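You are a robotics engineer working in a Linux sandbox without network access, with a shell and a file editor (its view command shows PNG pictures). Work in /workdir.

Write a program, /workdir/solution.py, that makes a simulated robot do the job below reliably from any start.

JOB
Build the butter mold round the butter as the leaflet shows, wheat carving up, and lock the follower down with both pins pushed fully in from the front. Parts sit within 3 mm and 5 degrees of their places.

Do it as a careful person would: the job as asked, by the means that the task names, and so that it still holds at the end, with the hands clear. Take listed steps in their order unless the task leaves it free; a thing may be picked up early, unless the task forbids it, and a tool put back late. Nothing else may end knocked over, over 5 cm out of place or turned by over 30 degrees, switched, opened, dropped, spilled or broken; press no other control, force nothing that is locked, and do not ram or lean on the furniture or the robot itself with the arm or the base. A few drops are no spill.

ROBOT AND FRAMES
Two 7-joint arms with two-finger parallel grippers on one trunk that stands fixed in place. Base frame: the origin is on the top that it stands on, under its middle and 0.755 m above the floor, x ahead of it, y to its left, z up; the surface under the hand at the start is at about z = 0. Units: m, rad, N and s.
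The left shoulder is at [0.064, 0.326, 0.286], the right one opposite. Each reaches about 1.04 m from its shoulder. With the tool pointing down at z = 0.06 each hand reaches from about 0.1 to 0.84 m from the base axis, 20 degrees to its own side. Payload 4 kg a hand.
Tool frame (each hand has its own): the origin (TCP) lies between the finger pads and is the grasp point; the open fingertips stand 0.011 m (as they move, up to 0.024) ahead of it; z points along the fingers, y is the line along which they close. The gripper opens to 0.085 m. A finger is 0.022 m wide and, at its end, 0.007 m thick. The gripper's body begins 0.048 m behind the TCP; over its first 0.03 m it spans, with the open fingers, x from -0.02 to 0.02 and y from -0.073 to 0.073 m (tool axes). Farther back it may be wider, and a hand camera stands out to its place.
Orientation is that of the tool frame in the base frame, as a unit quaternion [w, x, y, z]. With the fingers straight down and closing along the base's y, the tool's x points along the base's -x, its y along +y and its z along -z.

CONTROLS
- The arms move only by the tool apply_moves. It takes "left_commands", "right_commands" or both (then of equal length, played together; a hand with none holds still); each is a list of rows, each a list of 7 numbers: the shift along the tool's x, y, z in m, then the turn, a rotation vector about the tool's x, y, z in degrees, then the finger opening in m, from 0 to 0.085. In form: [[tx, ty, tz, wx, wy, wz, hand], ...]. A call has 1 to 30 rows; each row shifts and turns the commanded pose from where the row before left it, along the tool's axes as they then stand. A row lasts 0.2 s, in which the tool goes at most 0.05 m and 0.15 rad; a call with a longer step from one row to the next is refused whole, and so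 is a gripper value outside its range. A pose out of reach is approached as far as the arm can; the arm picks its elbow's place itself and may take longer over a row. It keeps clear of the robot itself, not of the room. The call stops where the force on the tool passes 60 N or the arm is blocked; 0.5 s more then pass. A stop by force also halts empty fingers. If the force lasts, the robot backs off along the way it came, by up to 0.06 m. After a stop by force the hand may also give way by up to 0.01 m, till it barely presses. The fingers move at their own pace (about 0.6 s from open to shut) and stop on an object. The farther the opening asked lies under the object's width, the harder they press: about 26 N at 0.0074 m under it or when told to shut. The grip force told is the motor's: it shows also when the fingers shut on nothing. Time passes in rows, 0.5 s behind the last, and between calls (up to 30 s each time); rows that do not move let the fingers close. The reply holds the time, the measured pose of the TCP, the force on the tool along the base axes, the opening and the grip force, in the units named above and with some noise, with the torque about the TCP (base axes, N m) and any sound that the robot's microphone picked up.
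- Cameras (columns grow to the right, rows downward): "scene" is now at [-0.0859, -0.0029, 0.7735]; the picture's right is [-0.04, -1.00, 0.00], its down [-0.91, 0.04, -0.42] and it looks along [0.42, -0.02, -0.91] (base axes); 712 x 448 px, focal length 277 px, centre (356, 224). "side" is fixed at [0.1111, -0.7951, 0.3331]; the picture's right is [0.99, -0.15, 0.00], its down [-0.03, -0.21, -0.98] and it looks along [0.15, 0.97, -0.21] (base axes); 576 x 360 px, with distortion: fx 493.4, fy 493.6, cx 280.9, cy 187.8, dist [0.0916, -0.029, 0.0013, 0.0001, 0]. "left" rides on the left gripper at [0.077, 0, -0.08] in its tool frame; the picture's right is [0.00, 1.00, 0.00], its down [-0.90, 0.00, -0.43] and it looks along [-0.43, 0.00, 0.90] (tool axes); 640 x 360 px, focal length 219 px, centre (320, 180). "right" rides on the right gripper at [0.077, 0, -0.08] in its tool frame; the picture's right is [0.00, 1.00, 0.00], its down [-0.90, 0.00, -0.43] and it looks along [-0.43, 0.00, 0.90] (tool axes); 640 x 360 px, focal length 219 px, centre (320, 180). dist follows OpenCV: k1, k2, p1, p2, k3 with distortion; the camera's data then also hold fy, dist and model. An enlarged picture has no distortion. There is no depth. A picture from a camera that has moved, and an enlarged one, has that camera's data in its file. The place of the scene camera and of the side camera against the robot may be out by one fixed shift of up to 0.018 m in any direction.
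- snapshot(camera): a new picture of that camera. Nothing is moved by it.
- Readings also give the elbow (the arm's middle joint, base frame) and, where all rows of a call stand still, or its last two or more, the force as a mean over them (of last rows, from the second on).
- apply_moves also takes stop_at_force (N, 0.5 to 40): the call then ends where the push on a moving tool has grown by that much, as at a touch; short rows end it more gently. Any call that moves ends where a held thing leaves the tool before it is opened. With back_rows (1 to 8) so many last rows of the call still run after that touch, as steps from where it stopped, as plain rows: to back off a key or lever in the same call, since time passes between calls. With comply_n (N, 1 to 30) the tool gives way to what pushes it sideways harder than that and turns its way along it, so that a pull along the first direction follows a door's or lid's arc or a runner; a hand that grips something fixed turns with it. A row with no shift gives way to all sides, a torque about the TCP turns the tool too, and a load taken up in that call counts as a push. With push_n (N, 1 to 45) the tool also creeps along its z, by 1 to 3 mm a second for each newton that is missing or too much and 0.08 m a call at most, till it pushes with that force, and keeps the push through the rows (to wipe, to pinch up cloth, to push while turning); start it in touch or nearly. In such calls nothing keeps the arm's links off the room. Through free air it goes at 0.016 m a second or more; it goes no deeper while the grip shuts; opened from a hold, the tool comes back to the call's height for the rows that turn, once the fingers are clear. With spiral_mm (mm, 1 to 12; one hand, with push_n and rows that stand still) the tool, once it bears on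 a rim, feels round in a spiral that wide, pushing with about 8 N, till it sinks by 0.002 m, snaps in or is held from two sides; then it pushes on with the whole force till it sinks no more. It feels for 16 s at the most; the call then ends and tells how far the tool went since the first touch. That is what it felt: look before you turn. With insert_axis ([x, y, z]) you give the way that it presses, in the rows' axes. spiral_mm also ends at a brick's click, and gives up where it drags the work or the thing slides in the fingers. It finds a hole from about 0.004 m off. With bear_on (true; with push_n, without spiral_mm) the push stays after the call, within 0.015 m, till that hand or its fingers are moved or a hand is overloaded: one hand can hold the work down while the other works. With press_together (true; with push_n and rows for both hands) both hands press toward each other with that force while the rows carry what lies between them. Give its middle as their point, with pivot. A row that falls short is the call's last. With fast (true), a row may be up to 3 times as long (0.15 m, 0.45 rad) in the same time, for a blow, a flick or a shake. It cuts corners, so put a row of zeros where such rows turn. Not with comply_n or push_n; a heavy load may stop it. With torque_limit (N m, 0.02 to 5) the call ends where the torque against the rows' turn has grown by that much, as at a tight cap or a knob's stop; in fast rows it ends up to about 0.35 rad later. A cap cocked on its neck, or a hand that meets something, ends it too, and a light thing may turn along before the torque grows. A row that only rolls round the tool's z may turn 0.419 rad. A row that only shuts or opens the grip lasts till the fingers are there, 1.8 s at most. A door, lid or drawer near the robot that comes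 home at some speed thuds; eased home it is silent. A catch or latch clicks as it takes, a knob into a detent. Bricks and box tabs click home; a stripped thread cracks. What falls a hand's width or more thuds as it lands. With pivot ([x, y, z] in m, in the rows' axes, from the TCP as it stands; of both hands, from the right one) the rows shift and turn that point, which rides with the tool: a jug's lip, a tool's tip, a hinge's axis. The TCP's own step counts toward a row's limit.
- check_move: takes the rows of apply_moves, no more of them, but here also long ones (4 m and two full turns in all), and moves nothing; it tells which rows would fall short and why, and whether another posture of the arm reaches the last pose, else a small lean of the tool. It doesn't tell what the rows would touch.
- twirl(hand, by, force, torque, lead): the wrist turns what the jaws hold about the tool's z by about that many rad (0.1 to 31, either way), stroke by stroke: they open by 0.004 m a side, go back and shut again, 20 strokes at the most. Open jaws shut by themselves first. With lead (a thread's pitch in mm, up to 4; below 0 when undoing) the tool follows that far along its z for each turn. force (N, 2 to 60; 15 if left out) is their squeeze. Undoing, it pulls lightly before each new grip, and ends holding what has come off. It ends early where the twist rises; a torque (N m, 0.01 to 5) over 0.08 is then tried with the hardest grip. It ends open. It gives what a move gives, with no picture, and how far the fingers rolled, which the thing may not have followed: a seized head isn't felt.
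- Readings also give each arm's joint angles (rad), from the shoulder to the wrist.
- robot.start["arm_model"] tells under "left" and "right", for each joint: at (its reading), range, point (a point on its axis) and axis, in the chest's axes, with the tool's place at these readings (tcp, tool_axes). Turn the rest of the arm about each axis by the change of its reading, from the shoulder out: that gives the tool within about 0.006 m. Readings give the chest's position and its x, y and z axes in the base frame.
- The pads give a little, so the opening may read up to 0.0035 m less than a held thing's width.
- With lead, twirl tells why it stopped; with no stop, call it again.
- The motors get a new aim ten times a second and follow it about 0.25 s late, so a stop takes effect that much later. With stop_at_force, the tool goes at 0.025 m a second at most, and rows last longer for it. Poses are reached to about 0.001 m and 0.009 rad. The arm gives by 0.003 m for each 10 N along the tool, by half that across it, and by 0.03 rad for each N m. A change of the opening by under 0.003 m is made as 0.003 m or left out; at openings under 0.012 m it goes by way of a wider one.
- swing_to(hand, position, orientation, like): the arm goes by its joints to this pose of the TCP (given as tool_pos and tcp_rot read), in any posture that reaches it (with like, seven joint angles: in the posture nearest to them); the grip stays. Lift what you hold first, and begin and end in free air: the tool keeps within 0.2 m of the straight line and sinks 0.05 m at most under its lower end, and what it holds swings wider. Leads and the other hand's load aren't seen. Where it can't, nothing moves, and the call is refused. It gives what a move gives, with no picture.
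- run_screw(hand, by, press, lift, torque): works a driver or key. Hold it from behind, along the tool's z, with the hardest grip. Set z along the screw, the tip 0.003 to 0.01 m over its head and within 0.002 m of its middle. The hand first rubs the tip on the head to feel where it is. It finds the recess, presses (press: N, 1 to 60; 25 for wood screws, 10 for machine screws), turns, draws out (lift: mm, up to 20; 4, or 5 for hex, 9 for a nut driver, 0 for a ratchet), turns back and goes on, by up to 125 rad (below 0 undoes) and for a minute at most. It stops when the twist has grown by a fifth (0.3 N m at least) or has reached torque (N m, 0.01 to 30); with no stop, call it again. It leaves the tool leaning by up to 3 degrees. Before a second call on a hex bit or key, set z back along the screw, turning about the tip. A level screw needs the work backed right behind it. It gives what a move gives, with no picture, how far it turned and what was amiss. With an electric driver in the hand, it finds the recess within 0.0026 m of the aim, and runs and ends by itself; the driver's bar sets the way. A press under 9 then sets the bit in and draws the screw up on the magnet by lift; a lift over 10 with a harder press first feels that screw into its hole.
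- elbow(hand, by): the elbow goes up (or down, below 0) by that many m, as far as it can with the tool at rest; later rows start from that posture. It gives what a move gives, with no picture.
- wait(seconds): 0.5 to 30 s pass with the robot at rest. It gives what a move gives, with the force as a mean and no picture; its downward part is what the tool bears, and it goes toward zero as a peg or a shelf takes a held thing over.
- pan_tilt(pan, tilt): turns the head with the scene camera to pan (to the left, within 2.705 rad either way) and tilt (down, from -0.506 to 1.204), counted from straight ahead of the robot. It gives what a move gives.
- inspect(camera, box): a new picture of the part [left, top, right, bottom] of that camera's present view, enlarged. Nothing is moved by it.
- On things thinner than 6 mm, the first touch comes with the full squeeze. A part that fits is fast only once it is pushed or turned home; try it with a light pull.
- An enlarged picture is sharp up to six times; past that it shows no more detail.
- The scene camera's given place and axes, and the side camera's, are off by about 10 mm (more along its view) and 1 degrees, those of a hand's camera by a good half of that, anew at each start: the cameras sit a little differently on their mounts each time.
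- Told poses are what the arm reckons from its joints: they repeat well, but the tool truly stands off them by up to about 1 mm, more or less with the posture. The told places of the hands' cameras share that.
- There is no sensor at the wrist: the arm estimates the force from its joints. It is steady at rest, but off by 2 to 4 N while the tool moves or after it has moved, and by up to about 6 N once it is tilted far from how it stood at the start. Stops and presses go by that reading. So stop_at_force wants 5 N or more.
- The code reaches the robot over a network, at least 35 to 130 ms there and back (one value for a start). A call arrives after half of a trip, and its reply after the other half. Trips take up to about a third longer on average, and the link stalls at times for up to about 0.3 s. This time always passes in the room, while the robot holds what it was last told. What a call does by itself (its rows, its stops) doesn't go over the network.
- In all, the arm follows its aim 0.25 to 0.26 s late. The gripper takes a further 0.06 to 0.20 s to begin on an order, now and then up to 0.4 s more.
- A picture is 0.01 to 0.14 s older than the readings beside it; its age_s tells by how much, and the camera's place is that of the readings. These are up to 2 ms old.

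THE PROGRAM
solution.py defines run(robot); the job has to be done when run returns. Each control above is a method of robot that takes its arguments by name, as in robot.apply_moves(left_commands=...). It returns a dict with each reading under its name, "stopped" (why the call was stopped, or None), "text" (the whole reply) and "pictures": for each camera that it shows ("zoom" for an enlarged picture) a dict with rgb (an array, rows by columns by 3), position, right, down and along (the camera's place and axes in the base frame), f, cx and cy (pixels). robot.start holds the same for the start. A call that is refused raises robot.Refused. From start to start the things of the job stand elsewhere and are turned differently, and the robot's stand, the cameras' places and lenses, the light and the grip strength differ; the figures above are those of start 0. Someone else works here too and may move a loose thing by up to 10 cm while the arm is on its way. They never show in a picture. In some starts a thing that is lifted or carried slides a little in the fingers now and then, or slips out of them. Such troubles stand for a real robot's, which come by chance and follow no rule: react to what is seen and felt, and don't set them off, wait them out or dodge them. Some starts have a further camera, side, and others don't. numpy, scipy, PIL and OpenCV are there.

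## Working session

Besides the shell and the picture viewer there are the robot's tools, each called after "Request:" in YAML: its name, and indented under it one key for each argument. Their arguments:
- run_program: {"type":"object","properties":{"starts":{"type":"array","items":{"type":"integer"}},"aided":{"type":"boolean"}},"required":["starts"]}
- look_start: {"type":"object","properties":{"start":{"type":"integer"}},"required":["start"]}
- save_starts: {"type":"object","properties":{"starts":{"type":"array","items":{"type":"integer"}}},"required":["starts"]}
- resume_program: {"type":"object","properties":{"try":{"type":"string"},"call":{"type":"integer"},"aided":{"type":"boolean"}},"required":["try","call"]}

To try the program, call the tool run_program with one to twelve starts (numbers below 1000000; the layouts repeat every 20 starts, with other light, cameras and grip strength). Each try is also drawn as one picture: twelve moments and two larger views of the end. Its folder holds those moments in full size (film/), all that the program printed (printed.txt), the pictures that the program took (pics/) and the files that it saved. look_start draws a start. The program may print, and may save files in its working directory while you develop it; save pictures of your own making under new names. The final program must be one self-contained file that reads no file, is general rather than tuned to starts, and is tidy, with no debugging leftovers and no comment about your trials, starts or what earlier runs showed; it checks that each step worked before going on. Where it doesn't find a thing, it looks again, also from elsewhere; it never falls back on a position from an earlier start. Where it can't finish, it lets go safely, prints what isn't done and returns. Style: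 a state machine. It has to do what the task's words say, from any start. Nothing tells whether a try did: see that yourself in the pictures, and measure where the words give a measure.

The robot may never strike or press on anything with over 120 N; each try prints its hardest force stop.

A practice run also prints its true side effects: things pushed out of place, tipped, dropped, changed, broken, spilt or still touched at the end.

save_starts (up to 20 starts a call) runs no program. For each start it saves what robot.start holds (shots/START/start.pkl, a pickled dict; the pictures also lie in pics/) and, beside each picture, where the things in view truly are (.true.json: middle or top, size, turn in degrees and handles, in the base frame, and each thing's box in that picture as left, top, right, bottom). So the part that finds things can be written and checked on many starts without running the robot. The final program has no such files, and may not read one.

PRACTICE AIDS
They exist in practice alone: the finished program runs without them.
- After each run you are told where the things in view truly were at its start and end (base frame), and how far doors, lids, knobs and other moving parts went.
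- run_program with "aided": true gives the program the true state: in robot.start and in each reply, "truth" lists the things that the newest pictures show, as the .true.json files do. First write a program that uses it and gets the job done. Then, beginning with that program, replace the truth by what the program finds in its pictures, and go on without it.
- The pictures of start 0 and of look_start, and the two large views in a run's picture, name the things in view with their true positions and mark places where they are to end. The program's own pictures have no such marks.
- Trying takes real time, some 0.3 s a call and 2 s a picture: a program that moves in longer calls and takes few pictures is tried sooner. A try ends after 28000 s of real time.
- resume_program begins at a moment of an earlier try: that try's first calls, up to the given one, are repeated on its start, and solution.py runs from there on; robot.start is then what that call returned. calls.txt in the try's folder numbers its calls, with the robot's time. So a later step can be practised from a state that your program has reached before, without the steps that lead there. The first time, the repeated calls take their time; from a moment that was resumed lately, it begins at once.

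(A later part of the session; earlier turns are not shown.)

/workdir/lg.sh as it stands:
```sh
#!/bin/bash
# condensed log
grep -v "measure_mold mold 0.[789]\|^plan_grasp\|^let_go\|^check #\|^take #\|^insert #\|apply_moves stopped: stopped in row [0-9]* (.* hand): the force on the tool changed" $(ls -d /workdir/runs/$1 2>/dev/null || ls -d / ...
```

Request:
resume_program:
  try: "046_start459"
  call: 216
  aided: true

```text
start 459: the program ran to its end; ended at 720 s after 195 calls; force stops 0; side effects: none; picture: runs/048_start459/film.png
truly, at the start (base frame, m): carved wheat block middle [0.18, 0.289, 0.018], turned 28.0 degrees; short end wall middle [0.305, 0.265, 0.046], turned 0.0 degrees; long side wall middle [0.28, -0.235, 0.046], turned -90.0 degrees; locking pin middle [0.186, -0.19, 0.03], turned -90.0 degrees; short end wall middle [0.305, 0.2, 0.046], turned 0.0 degrees; long side wall middle [0.345, -0.235, 0.046], turned -90.0 degrees; locking pin middle [0.186, -0.265, 0.03], turned -90.0 degrees; worked butter middle [0.338, 0.045, 0.023], turned -90.0 degrees; follower middle [0.25, 0.135, 0.039], turned 0.0 degrees; leaflet middle [0.615, 0.05, 0.133], turned -90.0 degrees; dinner candle middle [0.635, 0.397, 0.238], turned 77.0 degrees; butter making board middle [0.25, -0.02, 0.017], turned -90.0 degrees; soapstone slab middle [0.215, -0.02, 0.028], turned -90.0 degrees; dinner candle middle [0.641, 0.53, 0.238], turned 102.0 degrees; candlestick middle [0.635, 0.396, 0.07], turned -108.0 degrees
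truly, at the end (base frame, m): carved wheat block middle [0.215, -0.021, 0.044], turned 90.0 degrees; short end wall middle [0.216, 0.037, 0.064], turned 0.0 degrees; long side wall middle [0.249, -0.021, 0.064], turned -90.0 degrees; locking pin middle [0.209, 0.01, 0.086], turned -90.0 degrees; short end wall middle [0.216, -0.077, 0.064], turned 0.0 degrees; long side wall middle [0.181, -0.021, 0.064], turned -90.0 degrees; locking pin middle [0.209, -0.052, 0.086], turned -90.0 degrees; worked butter middle [0.215, -0.021, 0.061], turned -90.0 degrees; follower middle [0.215, -0.02, 0.099], turned -90.0 degrees; dinner candle middle [0.635, 0.397, 0.238], turned 77.0 degrees; dinner candle middle [0.641, 0.53, 0.238], turned 102.0 degrees; salt shaker middle [0.521, -0.569, 0.06], turned -96.0 degrees; pepper shaker middle [0.572, -0.574, 0.06], turned -96.0 degrees; serving turntable middle [0.557, -0.465, 0.022], turned to -0.0 degrees (shut 0.0, open 360.0)
truly, parts that move: serving turntable turns from 0 (shut) to 360 (open) degrees: -0 at the start, -0 to -0 on the way, -0 at the end
The mold is built and both pins are in.
{'find_part': 4, 'approach': 4, 'carry': 4, 'dropped': 0, 'put_back': 1, 'push_pin': 2, 'hand_over': 0, 'survey': 1} 557
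```

```bash
cd /workdir; ./lg.sh 048 135 | grep -v "still_there\|check: \|search" | head -120
```

```text
find_part #216 t=381.3 real=0 the follower 
approach #221 t=391.9 real=14 ('right', 0, 0, 0, 1) 
 [1] approach follower 0.75 [250.3 134. 12.6] [-0.1 0. 0.] err [0.3 -1. 0.6] ( 0.0 tilt 0)
 [2] approach follower 0.79 [0.77, 0.81] [250. 134.2 12.1] [-0. 0. 0.] err [0. -0.8 0.1] ( 0.0 tilt 0)
 move right True off [-0.2 -0.4 -0.5] 0.3 [0.1, -0.3, 1.6] 
 [3] take follower 0.66 [250.1 134.2 11.9] [-0. 0.3 0.1] err [0.3 -0.8 -0.1] ( 0.0 tilt 0)
carry #228 t=404.8 real=30 (0.0235, 38.8)
 [5] measure_hold follower 0.72 [0.66, 0.77] [213.7 -21.9 137.3] [-93.6 0.1 -1.1] err [-0.8 -1. 0.3] ( 86.0 tilt 1)
 [6] measure_hold follower 0.72 [0.66, 0.77] [213.7 -21.9 137.3] [-93.6 0.1 -1.1] err [-0.8 -1. 0.3] ( 86.0 tilt 1)
 [8] measure_hold follower 0.65 [0.61, 0.69] [214.5 -21.6 106.5] [-90.5 0.1 -0.4] err [-0.3 -0.6 0.5] ( 90.0 tilt 0)
 [9] measure_hold follower 0.65 [0.61, 0.69] [214.5 -21.6 106.5] [-90.5 0.1 -0.4] err [-0.3 -0.6 0.5] ( 90.0 tilt 0)
SABOTAGE miss (1.2, 1.2, 0)
 move right False off [0.1 0.3 9.6] 0.3 [0.1, -0.1, 2.8] 
lower False
 [11] measure_hold follower 0.67 [0.66, 0.69] [215.3 -20.8 106.5] [-90.1 0.5 0.3] err [-0.8 -1. 0.5] ( 90.0 tilt 1)
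 [12] measure_hold follower 0.68 [0.67, 0.69] [215.4 -20.8 106.5] [-90.1 0.5 0.3] err [-0.8 -1.1 0.5] ( 90.0 tilt 1)
SABOTAGE miss (0, 2.5, 0)
 move right True off [-0.3 -0.6 0.4] 0.4 [0.4, -1.2, 3.7] 
 [14] measure_hold follower 0.51 [0.47, 0.56] [214.7 -17.5 90.1] [-87.8 -2.5 -1.6] err [0.4 -0.2 1.] ( 90.0 tilt 12)
 [15] measure_hold follower 0.53 [0.55, 0.49] [215.1 -12.8 91.] [-88.5 1.3 0.6] err [-0.1 2.6 2.] ( 90.0 tilt 12)
 move right False off [0.2 -0.4 11.2] 0.4 [0.5, -2.1, 3.4] 
lower False
 [17] measure_hold follower 0.48 [0.55, 0.41] [214.9 -12.9 107.9] [-89.5 2.5 0.2] err [-0.2 2.9 1.9] ( 90.0 tilt 17)
 [18] measure_hold follower 0.48 [0.55, 0.41] [214.9 -12.9 107.9] [-89.5 2.5 0.2] err [-0.2 2.9 1.9] ( 90.0 tilt 17)
 [20] measure_hold follower 0.41 [0.48, 0.35] [215.6 -14.9 120.4] [-87. -0.5 1.6] err [-0.2 3.4 4.4] ( 90.0 tilt 17)
 [21] measure_hold follower 0.43 [0.43, 0.44] [215.1 -15.1 123.6] [-89. -1.4 0.8] err [-0.3 3.6 7.6] ( 90.0 tilt 17)
 [23] measure_hold follower 0.47 [0.5, 0.45] [214.8 -13.5 129.] [-88.2 3.7 -1.] err [0.4 1.8 2.] ( 90.0 tilt 17)
 [24] measure_hold follower 0.47 [0.5, 0.45] [214.8 -13.5 129.] [-88.2 3.7 -1.] err [0.4 1.8 2.] ( 90.0 tilt 17)
put_back #257 t=436.2 real=94 
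 move right False off [1.1 0.1 10.4] 0.3 [0.5, -0.6, 1.4] 
survey #260 t=444.1 real=106 
 free_fit took 10
 [25] survey follower 0.81 [0.83, 0.81, 0.85, 0.75] [257.7 132.2 11.8] [175.4 -0.2 -0.1] err [-0.2 -0.9 -0.2] ( -5.0 tilt 0)
find_part #276 t=473.2 real=152 the follower 
 [26] back_to_displaced end wall 0.81 [214.6 -78. 30.8] [0.2 0.5 -0.3] err [-0.1 -0.8 0.8] ( 0.0 tilt 0)
 [27] back_to_displaced end wall 0.88 [214.8 36.4 30.3] [-179.6 -0.2 -0.] err [-0. -0.6 0.3] ( 0.0 tilt 0)
 [28] back_to_displaced side wall 0.99 [249.2 -20.1 30.7] [90.2 -0.1 -0.1] err [0.2 -0.2 0.7] ( -90.0 tilt 0)
 [29] back_to_displaced side wall 0.96 [181.2 -20.3 30.2] [-89.9 0.1 0.] err [0.2 -0.3 0.2] ( -90.0 tilt 0)
approach #280 t=487.4 real=183 ('right', 0, 0, 90, 0) 
 [30] approach follower 0.76 [258.1 132.6 12.3] [175.4 0. 0.] err [0.1 -0.4 0.3] ( -5.0 tilt 0)
 [31] approach follower 0.71 [0.74, 0.69] [258.1 132.4 12.2] [175.3 0. 0.] err [0.1 -0.6 0.2] ( -5.0 tilt 0)
 move right True off [-0.4 -0. -0.5] 0.2 [0.5, -0.8, 2.1] 
 [32] take follower 0.63 [258.3 132.2 12.] [175.3 -0.1 0.4] err [0.3 -0.6 -0.] ( -5.0 tilt 0)
carry #287 t=508.8 real=201 (0.0235, 39.1)
 [34] measure_hold follower 0.79 [0.82, 0.77] [215.6 -21.6 136.7] [90.2 -0.1 0.3] err [-0.2 -0.7 -0.3] ( -90.0 tilt 0)
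 [35] measure_hold follower 0.79 [0.82, 0.77] [215.6 -21.6 136.7] [90.2 -0.1 0.3] err [-0.2 -0.7 -0.3] ( -90.0 tilt 0)
 [37] measure_hold follower 0.79 [0.77, 0.81] [214.7 -20.6 106.9] [90.1 0.5 0.2] err [-0.2 -0.3 -0.1] ( -90.0 tilt 1)
 [38] measure_hold follower 0.79 [0.78, 0.81] [214.7 -20.6 106.9] [90.1 0.5 0.2] err [-0.2 -0.4 -0.1] ( -90.0 tilt 1)
SABOTAGE miss (2.5, 0, 0)
 move right False off [-0.5 0.6 8.1] 0.1 [0.8, -0.2, 3.1] 
lower False
 [40] measure_hold follower 0.69 [0.72, 0.66] [218.3 -20.9 106.3] [90.3 0.4 -2.6] err [0. -0.7 0.3] ( -90.0 tilt 6)
 [41] measure_hold follower 0.69 [0.72, 0.66] [218.3 -20.9 106.3] [90.3 0.4 -2.6] err [0. -0.7 0.3] ( -90.0 tilt 6)
 move right True off [-0.3 -0.6 -0.2] 0.5 [-0.5, -0.4, 0.0] 
 [43] measure_hold follower 0.80 [0.81, 0.78] [214.9 -20.1 88.3] [89.5 -0.4 -0.3] err [-0.2 -0.3 0.3] ( -90.0 tilt 3)
 [44] measure_hold follower 0.86 [0.87, 0.84] [217.2 -20.2 88.2] [89.9 -0.1 -1.6] err [1.4 -0.3 0.2] ( -90.0 tilt 3)
 move right True off [-0.3 -0.2 0.1] 0.4 [-0.1, -0.9, 2.0] 
lower True
 [46] check follower 0.76 [0.75, 0.61] [215.5 -19.8 72.1] [89.7 -0. -0.1] err [0.5 -0.8 0.1] ( -90.0 tilt 0)
find_part #311 t=536.2 real=256 the left pin 
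approach #316 t=545.4 real=267 ('left', -50, 0, 180, 0) 
 [47] approach pin 0.69 [186.8 -195.2 16.4] [0.4 -2.6 -0.] err [0.8 -5.2 -13.6] ( -90.0 tilt 90)
 [48] approach pin 0.81 [0.82, 0.81] [184.8 -191.6 30.4] [0.1 -1.1 0.] err [-1.2 -1.6 0.4] ( -90.0 tilt 90)
 move left True off [-0.2 0. -0.4] 0.3 [0.9, -0.5, -0.1] 
 [49] take pin 0.86 [185. -191.4 30.3] [0.1 -1.2 0.] err [-1. -1.4 0.3] ( -90.0 tilt 90)
carry #323 t=559.5 real=287 (0.0159, 39.1)
 [51] measure_hold pin 0.79 [0.76, 0.83] [116.3 10. 132.2] [0.4 1.8 -0.1] err [-0.7 -1. 0.2] ( -89.0 tilt 92)
 [53] measure_hold pin 0.73 [0.68, 0.79] [113.9 9. 87.5] [-0. 0.9 -0.1] err [-1.1 -1. 0.5] ( -90.0 tilt 91)
 move left True off [0.3 -0.1 -0.7] 0.4 [-1.0, -0.4, -0.7] 
 [55] measure_hold pin 0.79 [0.76, 0.82] [133.6 8.6 87.] [-0.1 0.6 0.] err [-0.4 -1.4 -0.] ( -90.0 tilt 90)
 move left True off [0.2 -0.7 -0.4] 0.3 [0.2, -0.7, 0.1] 
lower True
 [57] check pin 0.69 [0.68, 0.66] [198.3 8.7 87.1] [0.7 -0.9 -0.] err [0.3 -1.3 1.1] ( -90.0 tilt 89)
SABOTAGE no push
find_part #343 t=590.2 real=347 the right pin 
approach #350 t=601.7 real=366 ('left', -50, 20, 180, 0) 
 [58] approach pin 0.71 [192.5 -268.1 26.8] [0.1 -0.3 0.] err [6.5 -3.1 -3.2] ( -90.0 tilt 90)
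 [59] approach pin 0.83 [0.81, 0.85] [186.5 -266.4 32.] [0.2 -0.8 -0.] err [0.5 -1.4 2.] ( -90.0 tilt 90)
 move left True off [0.2 0.1 -0.] 0.4 [-0.7, -0.1, 1.3] 
 [60] take pin 0.87 [187.3 -266.4 32.2] [0.1 -0.7 0.] err [1.3 -1.4 2.2] ( -90.0 tilt 90)
carry #357 t=616.4 real=385 (0.0159, 38.9)
 [61] measure_mold mold 0.00 [213.9 -21.8 38.4] [0. 0.4 -0.] err [-1.2 -1.8 0.4] ( -90.0 tilt 0)
 [62] measure_hold pin 0.79 [0.78, 0.81] [112.5 -54.4 130.9] [0.4 1.4 0.] err [-1.5 -1.4 0.9] ( -90.0 tilt 91)
 [64] measure_hold pin 0.82 [0.79, 0.86] [114.6 -53.1 87.6] [-0.1 1. 0.1] err [-0.4 -1.1 0.6] ( -90.0 tilt 91)
 move left True off [0.6 0.1 -0.5] 0.2 [0.3, -0.9, -0.5] 
 [65] measure_mold mold 0.68 [214.3 -21.9 38.1] [0.1 0.3 -0.] err [-0.8 -1.9 0.1] ( -90.0 tilt 0)
 [66] measure_hold pin 0.81 [0.81, 0.8] [134.3 -53.7 87.2] [-0.1 0.9 0.1] err [0.3 -1.7 0.2] ( -90.0 tilt 90)
 move left True off [0.3 -0.1 0.7] 0.2 [-0.1, 0.9, -1.2] 
lower True
 [68] check pin 0.64 [0.6, 0.7] [192.2 -52.7 86.] [0.5 -0.6 -0.] err [-1.8 -0.7 0.] ( -89.0 tilt 88)
push_pin #377 t=652.3 real=459 
 move left True off [-0.2 0.1 0.1] 0.2 [-2.5, 0.9, -0.1] 
 [70] check pin 0.75 [0.68, 0.87] [208.4 -53.8 86.3] [-0. 0.1 -0.] err [-0.6 -1.8 0.3] ( -90.0 tilt 90)
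finish #387 t=669.7 real=487 
 [71] back_to_displaced end wall 0.83 [213.8 -79.1 30.5] [0.1 0.6 -0.2] err [-1.9 -1.9 0.5] ( 0.0 tilt 0)
 [72] back_to_displaced end wall 0.87 [213.7 35.8 30.1] [-179.7 -0.4 -0.5] err [-2.1 -1.5 0.1] ( 0.0 tilt 0)
 [73] back_to_displaced side wall 0.98 [248.2 -22. 30.3] [90.1 -0.1 -0.1] err [-0.9 -1. 0.3] ( -90.0 tilt 0)
 [74] back_to_displaced side wall 0.96 [180.4 -22.2 29.9] [-90. -0.1 0.2] err [-0.7 -1.1 -0.1] ( -90.0 tilt 0)
 [75] back_to_displaced follower 0.72 [213.9 -21.4 72.3] [89.7 0.5 -0.4] err [-1.3 -1.2 0.3] ( -90.0 tilt 0)
 [76] back_to_displaced pin 0.69 [195.5 8.9 87.5] [0.5 0.3 -0.] err [-2.5 -1.1 1.5] ( -90.0 tilt 89)
 [78] check pin 0.69 [0.61, 0.73] [196.8 9. 86.7] [0.7 -1.2 0.] err [-1.2 -1. 0.7] ( -90.0 tilt 89)
push_pin #395 t=688.4 real=513 
 move left True off [-0.3 -0.2 0.2] 0.2 [-2.4, 1.1, -1.3] 
 [80] check pin 0.68 [0.65, 0.66] [208.6 8.1 86.7] [-0.1 0.2 0.] err [-0.4 -1.9 0.7] ( -90.0 tilt 90)
finish #407 t=708.0 real=543 
 [81] back_to_displaced end wall 0.85 [213.8 -79.2 30.5] [0.1 0.6 -0.2] err [-1.8 -2. 0.5] ( 0.0 tilt 0)
 [82] back_to_displaced end wall 0.86 [213.7 35.3 30.2] [-179.8 -0.5 -0.2] err [-2. -1.8 0.2] ( 0.0 tilt 0)
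 [83] back_to_displaced side wall 0.99 [248.3 -22.1 30.3] [90.1 -0.1 -0.1] err [-0.8 -1.2 0.3] ( -90.0 tilt 0)
 [84] back_to_displaced side wall 0.97 [180.4 -22.1 30.] [-89.9 0.1 0.] err [-0.6 -1.2 0.] ( -90.0 tilt 0)
 [85] back_to_displaced follower 0.74 [213.9 -20.8 72.3] [90. -0.4 -0.2] err [-1.2 -1. 0.3] ( -90.0 tilt 0)
 [86] back_to_displaced pin 0.63 [208.6 -54. 86.2] [0. 0.4 0.] err [-0.4 -2. 0.2] ( -90.0 tilt 90)
 [87] back_to_displaced pin 0.66 [208.6 8. 86.6] [0.1 0.4 0.] err [-0.4 -2. 0.6] ( -90.0 tilt 90)
scene [-0.2 16.1 8.3 0.5 0.1 0.6] [-4.9 12.1]
left [-4.6 3. 4.9 0. 0.1 0.3] [0.3 14.3]
right [-0.3 -4.1 4.7 0.2 0.2 -0.6] [4.3 16.2]
the wheat block [-0.1 -0.1 0.1 0.3 0. -0.1]
the right end wall [0.2 -0.2 0.2 -0.2 0. 0.2]
the left end wall [0.5 -0.3 -0.3 -0.3 0.2 0.]
the butter [-1.7 -0.4 0.8 -0.1 0.6 0.2]
the back wall [-0.6 -0.6 0.7 -0.1 0.1 0.1]
```

```bash
cd /workdir; cat t6.py; cat src/b_vision.py
```

```text
import pickle,glob,json,sys,time
for f in ('a_geom','b_vision','c_kit','d_robot','e_job'): exec(compile(open(f'/workdir/src/{f}.py').read(),f,'exec'))
from mont import mont
np.set_printoptions(precision=2,suppress=True,linewidth=200)
K6=np.array([1e3,1e3,1e3,57.296,57.296,57.296])
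KINDS={k.name:k for k in (SLAB,BLOCK,SHORT,LONG,BUTTER,FOLLOWER,PIN)}
def unpack(d):
    rgb=cv2.imdecode(d['png'],1); P=d['pose']
    v=View(dict(rgb=rgb,position=P[:3,3],right=P[:3,0],down=P[:3,1],along=P[:3,2],f=d['f'],cx=d['centre'][0]+.5,cy=d['centre'][1]+.5),covers=d['covers'],grey=d['grey']); v.raw=rgb
    return v
def load(run,n):
    d=pickle.load(open(glob.glob(f'/workdir/runs/{run}*/fit{n}.pkl')[0],'rb')); d['views']=[unpack(v) for v in d['views']]; d['kind']=KINDS[d['kind']]; return d
def draw(view,items,k=1,gain=1.2,solids=(),crop=None):
    im=cv2.resize(np.clip(view.raw[...,::-1].astype(float)*gain,0,255).astype(np.uint8),None,fx=k,fy=k,interpolation=cv2.INTER_CUBIC)
    for i,(shape,T) in enumerate(items):
        P,_,_=view.outline(shape,T,solids)
        for u in view.project(apply(T,P)): cv2.circle(im,tuple(np.round((u+0.5)*k-0.5).astype(int).tolist()),1 if k>1 else 0,[(0,255,0),(255,0,255),(255,255,0)][i%3],-1)
    return im
def ptxt(pose):
    e = Rotation.from_matrix(pose[:3, :3]).as_euler('ZYX', degrees=True)
    return f'{pose[:3, 3] * 1000} {e}'
def show(run,ns,name,k=1):
    ims=[]
    for n in ns:
        d=load(run,n)
        for v in d['views']: ims.append(draw(v,[(d['kind'].shape,d['pose'])],k,solids=d['solids']))
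    H=max(i.shape[0] for i in ims); W=max(i.shape[1] for i in ims); c=2 if len(ims)>1 else 1; r=(len(ims)+c-1)//c
    out=np.zeros((r*H,c*W,3),np.uint8)
    for i,im in enumerate(ims): out[i//c*H:i//c*H+im.shape[0],i%c*W:i%c*W+im.shape[1]]=im
    cv2.imwrite(f'/workdir/v/{name}.png',out)


# ---------------------------------------------------------------- pictures

# Brightness and two colour differences; the latter weigh more, as shadows and gloss barely change them.
OPPONENT = np.array([[0.4, 0.4, 0.4], [2, -2, 0], [0, 2, -2]], np.float32).T


def tint_of(colours):
    """A colour without its brightness: log of red over green, and of green over blue."""
    return -np.diff(np.log(colours + 0.02), axis=-1)


class View:
    """A picture with its camera's pose; `mount` corrects the told pose, in the camera's axes."""

    def __init__(self, picture, mount=np.eye(4), covers=(), grey=(0.0, 0.0)):
        axes = np.stack([picture['right'], picture['down'], picture['along']], 1)
        self.pose = frame(picture['position'], Rotation.from_matrix(axes).as_matrix()) @ mount
        self.f, self.centre = picture['f'], np.array([picture['cx'], picture['cy']]) - 0.5
        self.image = cv2.GaussianBlur(picture['rgb'].astype(np.float32) / 255, (0, 0), 0.7)
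        self.covers, self.grey = list(covers), grey

    @property
    def eye(self):
        return self.pose[:3, 3]

    def pixels(self, local):
        return self.centre + self.f * local[..., :2] / np.maximum(local[..., 2:], 1e-4)

    def project(self, points):
        return self.pixels((points - self.eye) @ self.pose[:3, :3])

    def sample(self, pixels, image=None):
        flat = np.clip(pixels, -9999, 9999).astype(np.float32).reshape(len(pixels), -1, 2)
        values = cv2.remap(self.image if image is None else image, flat[..., 0], flat[..., 1],
                           cv2.INTER_LINEAR, borderMode=cv2.BORDER_REPLICATE)
        return values.reshape(*pixels.shape[:-1], -1)

    def in_frame(self, pixels):
        return ((pixels > 3) & (pixels < np.array(self.image.shape[1::-1]) - 4)).all(-1)

    def shows(self, points, solids=()):
        """Which points lie in the picture with nothing known in front of them."""
        shown = self.in_frame(self.project(points))
        for pose, boxes in [*self.covers, *solids]:
            if shown.any():
                shown[shown] = ~hidden(apply(inv(pose), points[shown]), apply(inv(pose), self.eye), boxes)
        return shown

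    def outline(self, shape, pose, solids=()):
        """The shape's edge points that should show: their places, directions and normals in the picture."""
        points, ways = shape.outline(apply(inv(pose), self.eye))
        shown = self.shows(apply(pose, points), solids)
        points, ways = points[shown], ways[shown]
        along = unit(self.project(apply(pose, points + 1e-4 * ways)) - self.project(apply(pose, points)))
        return points, ways, along[:, ::-1] * [1, -1]

    def pixels_per_m(self, pose):
        return self.f / np.linalg.norm(pose[:3, 3] - self.eye)

    def likeness(self, colours, tint):
        """How well colours match a tint (0 to 1), allowing for the camera's cast and for paler or deeper shades."""
        if tint is None:
            return np.ones(colours.shape[:-1])
        seen = tint_of(colours) - self.grey
        depth = np.clip(seen @ tint / np.dot(tint, tint), 0.6, 1.5)
        return np.exp(-0.5 * (((seen - depth[..., None] * tint) / 0.08) ** 2).sum(-1))

    def yellows(self, tint):
        """A copy that only shows, in that tint, where the picture is yellow: brass without its gloss."""
        red, green, blue = np.moveaxis(self.image * np.exp([-self.grey[0], 0, self.grey[1]]), -1, 0)
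        yellow = (green - blue - 0.45 * np.maximum(red - green, 0)) / (0.05 + np.minimum(green, 0.25)) / 0.45
        yellow = cv2.morphologyEx(np.clip(yellow, 0, 1), cv2.MORPH_CLOSE, np.ones((5, 5)))
        view = copy.copy(self)
        view.image = (0.3 + yellow[..., None] * (0.6 * np.exp([tint[0], 0, -tint[1]]) - 0.3)).astype(np.float32)
        view.grey = (0.0, 0.0)
        return view

    def nearest_edges(self, pixels, normals, reach):
        """Look for an edge along each normal: how far off it lies, and how clear it is (0 to 1)."""
        offsets = np.arange(-np.ceil(reach) - 2, np.ceil(reach) + 3)
        across = offsets[:, None, None] * normals[:, None, None]
        along = np.arange(-2, 3)[:, None] * (normals[:, ::-1] * [1, -1])[:, None, None]
        profile = self.sample(pixels[:, None, None] + across + along).mean(2)
        slope = np.linalg.norm((profile[:, 2:] - profile[:, :-2]) @ OPPONENT, axis=-1) / 2
        contrast = (slope / (0.1 + profile[:, 1:-1].mean(-1)))[:, 1:-1]
        before, peak, after = slope[:, :-2], slope[:, 1:-1], slope[:, 2:]
        places = offsets[2:-2] + 0.5 * (before - after) / np.minimum(before - 2 * peak + after, -1e-9)
        merit = ((peak > before) & (peak >= after) & (contrast > 0.012)) * np.sqrt(contrast)
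        merit *= np.exp(-0.5 * np.minimum((places / (0.6 * reach)) ** 2, 50))
        best = np.arange(len(pixels)), merit.argmax(1)
        return np.clip(places[best], -reach - 1, reach + 1), (merit[best] > 0) * np.minimum(contrast[best] / 0.05, 1)


def fit(shape, pose, views, doubt, reach, solids=(), mount_doubt=np.zeros(6)):
    """Move a shape onto the edges in the pictures, from up to `reach` (m) away.

    `doubt` and `mount_doubt` say how far the shape, and the views' common camera on its mount,
    may be off. Gives the shape's pose and corrects the views.
    """
    scale = np.r_[doubt, mount_doubt]
    free = np.flatnonzero(scale)
    cameras, state = [view.pose for view in views], np.zeros(12)

    def placed(values):
        return pose @ twist(values[:6] * scale[:6]), twist(values[6:] * scale[6:])

    for width in np.geomspace(reach, 0.8 * MM, 6):
        current, matches = placed(state)[0], []
        for view, camera in zip(views, cameras):
            points, _, normals = view.outline(shape, current, solids)
            if len(points) > 4:
                span = np.clip(width * view.pixels_per_m(current), 2.5, 40)
                pixels = view.project(apply(current, points))
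                offsets, clear = view.nearest_edges(pixels, normals, span)
                matches.append((view, inv(camera), points, normals, pixels + offsets[:, None] * normals, clear, span))
        if not matches:
            break
        clear = np.concatenate([match[5] for match in matches])
        spans = np.concatenate([np.full(len(match[2]), match[6]) for match in matches])

        def misses(values):
            thing, mount = placed(values)
            return np.concatenate([
                ((found - view.pixels(apply(inv(mount) @ camera @ thing, points))) * normals).sum(1)
                for view, camera, points, normals, found, _, _ in matches])

        miss = misses(state)
        slopes = np.stack([(miss - misses(state + 1e-3 * np.eye(12)[k])) / 1e-3 for k in free], 1)
        for softness in (0.6, 0.4, 0.25, 0.2, 0.2):
            weights = clear / (1 + (miss / (softness * spans)) ** 2) ** 2 / (0.5 * spans) ** 2
            step = np.linalg.solve(slopes.T @ (slopes * weights[:, None]) + np.eye(len(free)),
                                   slopes.T @ (weights * miss) - state[free])
            state[free] += step
            miss = miss - slopes @ step
        for view, camera in zip(views, cameras):
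            view.pose = camera @ placed(state)[1]
    return placed(state)[0]


def support(shape, pose, views, solids=()):
    """How well the pictures bear out the shape's edges (0 to 1), in each of its three directions."""
    totals, counts = np.zeros(3), np.zeros(3)
    for view in views:
        points, ways, normals = view.outline(shape, pose, solids)
        if len(points):
            span = max(1.2, 0.8 * MM * view.pixels_per_m(pose))
            offsets, clear = view.nearest_edges(view.project(apply(pose, points)), normals, span)
            totals += np.bincount(np.abs(ways).argmax(1), clear * np.exp(-0.5 * (offsets / span) ** 2), 3)
            counts += np.bincount(np.abs(ways).argmax(1), minlength=3)
    if counts.sum() < 20:
        return 0.0
    return np.exp(np.average(np.log((totals + 0.5) / (counts + 0.5)), weights=np.sqrt(counts)))


def spot(view, plan, height, tint, middle, extent, count):
    """The likeliest places, around a middle, of a level outline of that height and tint.

    The outline is a row of rectangles (x of the middle, length, width), in mm.
    """
    cell, plan = 1.5 * MM, np.array(plan) * MM
    radius = np.hypot(np.abs(plan[:, 0]) + plan[:, 1] / 2, plan[:, 2] / 2).max()
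    xs, ys = (np.arange(-half - radius, half + radius, cell) for half in extent)
    grid = np.stack(np.meshgrid(middle[0] + xs, middle[1] + ys, [height], indexing='ij'), -1)[:, :, 0]
    pixels = view.project(grid)
    blur = max(0.3, 0.4 * cell * view.pixels_per_m(shift(*middle[:2], height)))
    level = view.sample(pixels, cv2.GaussianBlur(view.image, (0, 0), blur))
    shown = view.in_frame(pixels).astype(np.float32)
    tinted = (view.likeness(level, tint) * shown).astype(np.float32)
    slopes = np.stack(np.gradient(level @ OPPONENT, axis=(0, 1))) * (shown / (0.1 + level.mean(-1)))[..., None]
    tensor = np.einsum('ixyc,jxyc->ijxy', slopes, slopes)
    reach = int(radius / cell) + 2
    cells = np.stack(np.mgrid[-reach:reach + 1, -reach:reach + 1], -1)[:, :, None] * cell

    def mean_over(image, masks):
        means = [cv2.filter2D(image, -1, (mask / mask.sum()).astype(np.float32), borderType=cv2.BORDER_CONSTANT)
                 for mask in np.moveaxis(masks, -1, 0)]
        return np.mean(means, axis=0)

    yaws, scores = np.arange(0, 360 if plan[:, 0].any() else 180, 3), []
    for yaw in yaws:
        axes = turn('z', yaw)[:2, :2].astype(np.float32)
        beyond = np.abs(cells @ axes - plan[:, :2] * [1, 0]) - plan[:, 1:] / 2
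        steep = np.sqrt(np.abs(np.einsum('ia,ja,ijxy->axy', axes, axes, tensor)))
        score = mean_over(tinted, (beyond < 0).all(-1))
        for a in (0, 1):
            lines = cv2.dilate(np.clip((steep[a] - steep[1 - a]) / 0.08, 0, 1), np.ones((3, 3)))
            score *= 0.15 + mean_over(lines, (np.abs(beyond[..., a]) < 0.75 * cell) & (beyond[..., 1 - a] < 0))
        scores.append(score)
    best, turns, places = np.max(scores, 0), yaws[np.argmax(scores, 0)], []
    least = 0.3 * best.max()
    while len(places) < count and best.max() > least:
        i, j = np.unravel_index(best.argmax(), best.shape)
        places.append(shift(*grid[i, j, :2]) @ turn('z', turns[i, j]))
        best[max(0, i - 6):i + 7, max(0, j - 6):j + 7] = 0
    return places


def tinted_space(views, tint, grid, board, solids):
    """How far (0 to 1) each point of a grid has the tint in all the views that show it, two at least.

    Beyond the board's corners a tint counts for less, where the table has it too.
    """
    values = []
    for view in views:
        tinted = view.likeness(view.image, tint).astype(np.float32)
        table = cv2.fillConvexPoly(np.ones_like(tinted), view.project(board).astype(np.int32), 0) > 0
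        tinted[table] = np.minimum(tinted[table], max(0.4, 1 - 2 * np.median(np.r_[0, tinted[table]])))
        values.append(view.sample(view.project(grid), cv2.GaussianBlur(tinted, (0, 0), 0.8))[..., 0])
    values, space = np.array(values), np.zeros(grid.shape[:-1])
    likely = (values > 0.25).sum(0) >= 2
    shown = np.array([view.shows(grid[likely], solids) for view in views])
    space[likely] = (shown.sum(0) >= 2) * np.prod((values[:, likely] + 0.02) ** shown, 0) ** (1 / shown.sum(0).clip(1))
    return space


def hunt(shape, tint, views, middle, board, solids, count=40):
    """Poses around a middle, turned any way, in which a shape just fills the space of its tint; the best first."""
    cell, corner, random = 3 * MM, np.array([middle[0] - 0.19, middle[1] - 0.19, 0]), np.random.default_rng(0)
    grid = corner + cell * np.moveaxis(np.indices((128, 128, 52)), 0, -1)
    space = tinted_space(views, tint, grid, board, solids)
    weights = ndimage.gaussian_filter(np.maximum(space - 0.45, 0), 2).ravel() ** 2 + 1e-12
    inside, outside = random.choice(cloud(shape.boxes), 100), random.choice(shape.halo, 80)
    points, signs = np.vstack([inside, outside]), np.r_[np.full(100, 1 / 100), np.full(80, -0.6 / 80)]
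    centre = inside.mean(0)

    def scores(places, turns):
        spots = places[:, None] + (points - centre) @ turns.as_matrix().swapaxes(1, 2)
        return ndimage.map_coordinates(space, np.moveaxis(spots - corner, -1, 0) / cell, order=1) @ signs

    places = random.choice(grid.reshape(-1, 3), 12 * count, p=weights / weights.sum())
    turns = Rotation.from_quat(random.normal(size=(len(places), 4)))
    for number, stride in zip(np.geomspace(len(places), count, 40).astype(int), np.geomspace(1, 0.05, 40)):
        strides = stride * np.linspace(0, 1, 30).repeat(len(places))[:, None]
        tried = np.tile(np.arange(len(places)), 30)
        places = places[tried] + 0.02 * strides * random.normal(size=(len(tried), 3))
        turns = turns[tried] * Rotation.from_rotvec(0.6 * strides * random.normal(size=(len(tried), 3)))
        score = scores(places, turns).reshape(30, -1)
        best = (score.argmax(0) * score.shape[1] + np.arange(score.shape[1]))[np.argsort(-score.max(0))[:number]]
        places, turns = places[best], turns[best]
    return [frame(place, turned) @ shift(*-centre) for place, turned in zip(places, turns.as_matrix())]


def belief(shape, tint, pose, views, solids=()):
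    """How sure it is (0 to 1) that a thing of that shape and tint is at that pose."""
    points, likeness = apply(pose, shape.core), []
    for view in views:
        shown = view.shows(points, solids)
        if shown.any():
            likeness += list(view.likeness(view.sample(view.project(points[shown])), tint))
    return support(shape, pose, views, solids) * min(1.0, np.sum(likeness) / max(len(likeness), 10) / 0.7)


def lone_belief(shape, tint, pose, views, solids=()):
    """The belief in a thing that lies by itself: less, as far as its tint goes on past its outline."""
    rim, spill = apply(pose, cloud(shape.bulk + [-3 * MM, 3 * MM], 0.008)), []
    for view in views if tint else ():
        beside = view.shows(rim + 0.15 * unit(rim - view.eye), [*solids, (pose, shape.bulk + [-1.5 * MM, 1.5 * MM])])
        if beside.any():
            spill += list(view.likeness(view.sample(view.project(rim[beside])), tint))
    return belief(shape, tint, pose, views, solids) * (1 - 0.3 * np.sum(spill) / max(len(spill), 10))
```

```bash
cd /workdir; cat src/a_geom.py
```

```text
"""Builds the butter mold round the butter, and locks the follower down with the two pins.

Each part is a small model of boxes and edges that is fitted to the cameras' pictures. `Job` is the state
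machine. After learning how the cameras sit, it goes through the leaflet's steps, each by the states

    find_part -> plan_grasp -> approach -> take -> carry -> insert -> let_go -> check (-> push_pin)

A part that was moved or has slipped out is looked for from all sides (survey), and is passed from hand to
hand if it lies the wrong way up (hand_over).
"""

import copy
import itertools
from dataclasses import dataclass, field, replace

import cv2
import numpy as np
from scipy import ndimage
from scipy.optimize import least_squares
from scipy.spatial.distance import cdist
from scipy.spatial.transform import Rotation

MM = 0.001


# ---------------------------------------------------------------- poses (4 x 4 matrices)

def unit(v):
    v = np.asarray(v, float)
    return v / np.maximum(np.linalg.norm(v, axis=-1, keepdims=True), 1e-12)


def frame(position=(0, 0, 0), rotation=np.eye(3)):
    pose = np.eye(4)
    pose[:3, :3], pose[:3, 3] = rotation, position
    return pose


def shift(x=0.0, y=0.0, z=0.0):
    return frame((x, y, z))


def turn(axis, degrees):
    return frame(rotation=Rotation.from_euler(axis, degrees, degrees=True).as_matrix())


def twist(v):
    """The pose for a shift v[:3] and a rotation vector v[3:]."""
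    return frame(v[:3], Rotation.from_rotvec(v[3:]).as_matrix())


def untwist(pose):
    return np.r_[pose[:3, 3], Rotation.from_matrix(pose[:3, :3]).as_rotvec()]


def inv(pose):
    return frame(-pose[:3, :3].T @ pose[:3, 3], pose[:3, :3].T)


def apply(pose, points):
    return np.asarray(points) @ pose[:3, :3].T + pose[:3, 3]


def at_height(pose, z):
    return shift(z=z - pose[2, 3]) @ pose


def apart(a, b):
    """Distance (m) and angle (degrees) between two poses."""
    step = untwist(inv(a) @ b)
    return np.linalg.norm(step[:3]), np.degrees(np.linalg.norm(step[3:]))


def spread(x, y, z, about_x, about_y, about_z):
    """An uncertainty of a pose, given in mm and degrees."""
    return np.r_[np.array([x, y, z]) * MM, np.radians([about_x, about_y, about_z])]


UP = np.array([0.0, 0.0, 1.0])
DOWN = turn('y', 180)
HALF_TURN = turn('z', 180)


# ---------------------------------------------------------------- shapes (given in mm)

def box_grid(boxes):
    """Boxes (x0, x1, y0, y1, z0, z1) in mm as an array of ranges in m."""
    return np.sort(np.array(boxes, float).reshape(-1, 3, 2), axis=-1) * MM


def mirrored(box, axis):
    other = list(box)
    other[2 * axis:2 * axis + 2] = -box[2 * axis + 1], -box[2 * axis]
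    return [box, tuple(other)]


def carve(solid, cuts=()):
    """Cut boxes out of a box. Gives what is left as boxes, and its outer edges."""
    boxes = box_grid([solid, *cuts])
    grid = [np.unique(boxes[:, axis]) for axis in range(3)]
    middles = np.stack(np.meshgrid(*[(g[1:] + g[:-1]) / 2 for g in grid], indexing='ij'), -1)
    within = [((middles > box[:, 0]) & (middles < box[:, 1])).all(-1) for box in boxes]
    full = within[0] & (np.sum(within, axis=0) == 1)
    cells = [[grid[axis][i:i + 2] for axis, i in enumerate(cell)] for cell in np.argwhere(full)]
    edges = []
    for a in range(3):
        b, c = (a + 1) % 3, (a + 2) % 3
        filled = np.pad(full, 1).transpose(a, b, c)[1:-1].astype(int)
        around = filled[:, 1:, 1:] + filled[:, :-1, 1:] + filled[:, 1:, :-1] + filled[:, :-1, :-1]
        for j, k in itertools.product(range(len(grid[b])), range(len(grid[c]))):
            for ends in np.flatnonzero(np.diff(np.r_[0, around[:, j, k] == 1, 0])).reshape(-1, 2):
                edge = np.zeros((2, 3))
                edge[:, a], edge[:, b], edge[:, c] = grid[a][ends], grid[b][j], grid[c][k]
                edges.append(edge)
    return np.array(cells), np.array(edges)


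def circle(middle, axis, radius, sides=24):
    """The corners of a circle, the first one twice."""
    u = unit(np.cross(axis, [0.3, 0.5, 0.8]))
    angles = np.linspace(0, 2 * np.pi, sides + 1)[:, None]
    return middle + radius * (np.cos(angles) * u + np.sin(angles) * np.cross(unit(axis), u))


def chain(corners):
    """The edges from each corner to the next."""
    return list(zip(corners[:-1], corners[1:]))


def cloud(boxes, step=0.006, edges_only=False):
    """Points on the faces of boxes, or on their edges only."""
    points = []
    for box in boxes:
        lines = [np.linspace(low, high, 2 + int((high - low) / step)) for low, high in box]
        grid = np.stack(np.meshgrid(*lines, indexing='ij'), -1).reshape(-1, 3)
        points.append(grid[(np.isclose(grid, box[:, 0]) | np.isclose(grid, box[:, 1])).sum(1) > edges_only])
    return np.vstack(points)


def hidden(points, eye, boxes):
    """Which points have one of the boxes between them and the eye."""
    rays = (eye - points).T
    length = np.linalg.norm(rays, axis=0)
    rays = np.where(np.abs(rays) < 1e-9, 1e-9, rays) / length
    behind = np.ones(len(points), bool)
    for some in (np.stack([boxes[..., 0].min(0), boxes[..., 1].max(0)], -1)[None], boxes):      # their hull first
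        low, high = (some.T[..., None] - points.T[:, None, behind]) / rays[:, None, behind]
        enters, leaves = np.minimum(low, high).max(0), np.maximum(low, high).min(0)
        behind[behind] = ((leaves > np.maximum(enters, 0.6 * MM) + 1e-5) & (enters < length[behind])).any(0)
    return behind


def clearance(points, solids):
    """The least distance from points to solids, each a pose and boxes; below 0 if inside."""
    least = np.inf
    for pose, boxes in solids:
        local = apply(inv(pose), points)
        near = ((local > boxes[..., 0].min(0) - 0.02) & (local < boxes[..., 1].max(0) + 0.02)).all(1)
        out = np.abs(local[near, None] - boxes.mean(-1)) - np.diff(boxes)[..., 0] / 2
        distance = np.linalg.norm(np.maximum(out, 0), axis=-1) + np.minimum(out.max(-1), 0)
        least = min(least, distance.min(initial=0.02))
    return least


class Shape:
    """A thing as boxes within it, boxes around it (its bulk), and its straight and curved edges."""

    def __init__(self, boxes, edges=(), curved=lambda eye: [], bulk=None):
        self.boxes, self.edges, self.curved = boxes, np.reshape(edges, (-1, 2, 3)), curved
        self.bulk = boxes if bulk is None else box_grid(bulk)
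        self.corners = cloud(self.bulk, 1.0)
        inner = boxes.mean(-1, keepdims=True) + 0.7 * (boxes - boxes.mean(-1, keepdims=True))
        self.core = cloud(inner, 0.008)
        halo = cloud(self.bulk + [-4 * MM, 4 * MM], 0.008, edges_only=True)
        self.halo = halo[[clearance(point[None], [(np.eye(4), self.bulk)]) > 5 * MM for point in halo]]

    def outline(self, eye, step=2.5 * MM):
        """Points on the edges in sight from the eye, and the edges' directions there."""
        edges = np.vstack([self.edges, np.reshape(self.curved(eye), (-1, 2, 3))])
        runs = edges[:, 1] - edges[:, 0]
        counts = np.maximum(1, (np.linalg.norm(runs, axis=1) / step).astype(int))
        which = np.repeat(np.arange(len(edges)), counts)
        shares = np.concatenate([np.arange(1, n + 1) / (n + 1) for n in counts])
        points = edges[which, 0] + shares[:, None] * runs[which]
        seen = ~hidden(points, eye, self.boxes)
        return points[seen], unit(runs[which])[seen]


def flanks(eye, a, b, radius_a, radius_b):
    """The two lines that bound a cylinder or cone from a to b, seen from the eye."""
    side = unit(np.cross(b - a, a - eye))
    return [(a + s * radius_a * side, b + s * radius_b * side) for s in (1, -1)]


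def slab_shape():
    grooves = mirrored((27.4, 40.8, -90.9, 90.9, -8, 0), 0) + mirrored((-54.9, 54.9, 50.5, 63.8, -8, 0), 1)
    boxes, edges = carve((-66, 66, -105, 105, -26, 0), grooves)
    return Shape(boxes, edges[(edges[..., 2] == 0).all(1)])


def butter_shape(width=50.0):
    radius, half = 4 * MM, width / 2
    (core,), edges = carve((-43.5, 43.5, 4 - half, half - 4, 4, 18))

    def curved(eye):
        lines = [(a, line) for a, b in edges for line in flanks(eye, a, b, radius, radius)]
        return [line for a, line in lines if ((line[0] - a) * (a - core.mean(-1)) > -1e-12).all()]

    within = box_grid([(-46, 46, 1.5 - half, half - 1.5, 1.5, 20.5)])
    return Shape(within, curved=curved, bulk=[(-47.5, 47.5, -25, 25, 0, 22)])


def follower_shape():
    plate, edges = carve((-50.5, 50.5, -27.5, 27.5, 0, 10))
    foot, stem_low, stem_high, knob_low, knob_high = np.outer([10, 16, 30, 37, 48], [0, 0, MM])
    knob = np.vstack([circle(middle, foot, 7 * MM, 36) for middle in (knob_low, knob_high)])

    def curved(eye):
        outward = circle(0, knob.mean(0) - eye, 5 * MM, 36)
        return (chain(knob[(outward @ knob.T).argmax(1)] + outward)
                + flanks(eye, stem_low, stem_high, 7.5 * MM, 7.5 * MM))

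    within = box_grid([(-5, 5, -5, 5, 10, 36), (-10.5, 10.5, -5, 5, 36, 49), (-5, 5, -10.5, 10.5, 36, 49)])
    return Shape(np.vstack([plate, within]), [*edges, *chain(circle(foot, foot, 10.3 * MM))], curved,
                 bulk=[(-50.5, 50.5, -27.5, 27.5, 0, 10), (-12, 12, -12, 12, 10, 54)])


def pin_shape():
    end, neck, taper, tip = np.outer([-54, -34, 48, 54], [MM, 0, 0])
    head, shaft, point = 7.7 * MM, 2.8 * MM, 1.3 * MM

    def curved(eye):
        return (flanks(eye, end, neck, head, head) + flanks(eye, neck, taper, shaft, shaft)
                + flanks(eye, taper, tip, shaft, point))

    within = box_grid([(x0, x1, -r, r, -r, r) for x0, x1, r in ((-54, -34, 5.4), (-34, 49, 1.9), (49, 54, 0.9))])
    rims = chain(circle(end, tip, head)) + chain(circle(neck, tip, head)) + chain(circle(tip, tip, point, 12))
    return Shape(within, rims, curved, bulk=[(-54, -34, -8, 8, -8, 8), (-34, 54, -3, 3, -3, 3)])


def joined(outlined, others):
    """One shape from (pose, shape) pairs that stand square to each other; the others only hide edges."""
    boxes = [np.sort(apply(pose, shape.boxes.swapaxes(1, 2)).swapaxes(1, 2)) for pose, shape in outlined + others]
    return Shape(np.vstack(boxes), np.vstack([apply(pose, shape.edges) for pose, shape in outlined]))


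SLAB_SHAPE = slab_shape()
BLOCK_SHAPE = Shape(*carve((-50, 50, -27, 27, 0, 12)))
SHORT_SHAPE = Shape(*carve((-54, 54, -6, 6, 0, 68), mirrored((27.4, 40.6, -6, 6, 34, 68), 0)))
LONG_SHAPE = Shape(*carve((-90, 90, -6, 6, 0, 68), mirrored((50.5, 63.9, -6, 6, 0, 34.5), 0)))
BUTTER_SHAPE, FOLLOWER_SHAPE, PIN_SHAPE = butter_shape(), follower_shape(), pin_shape()
```

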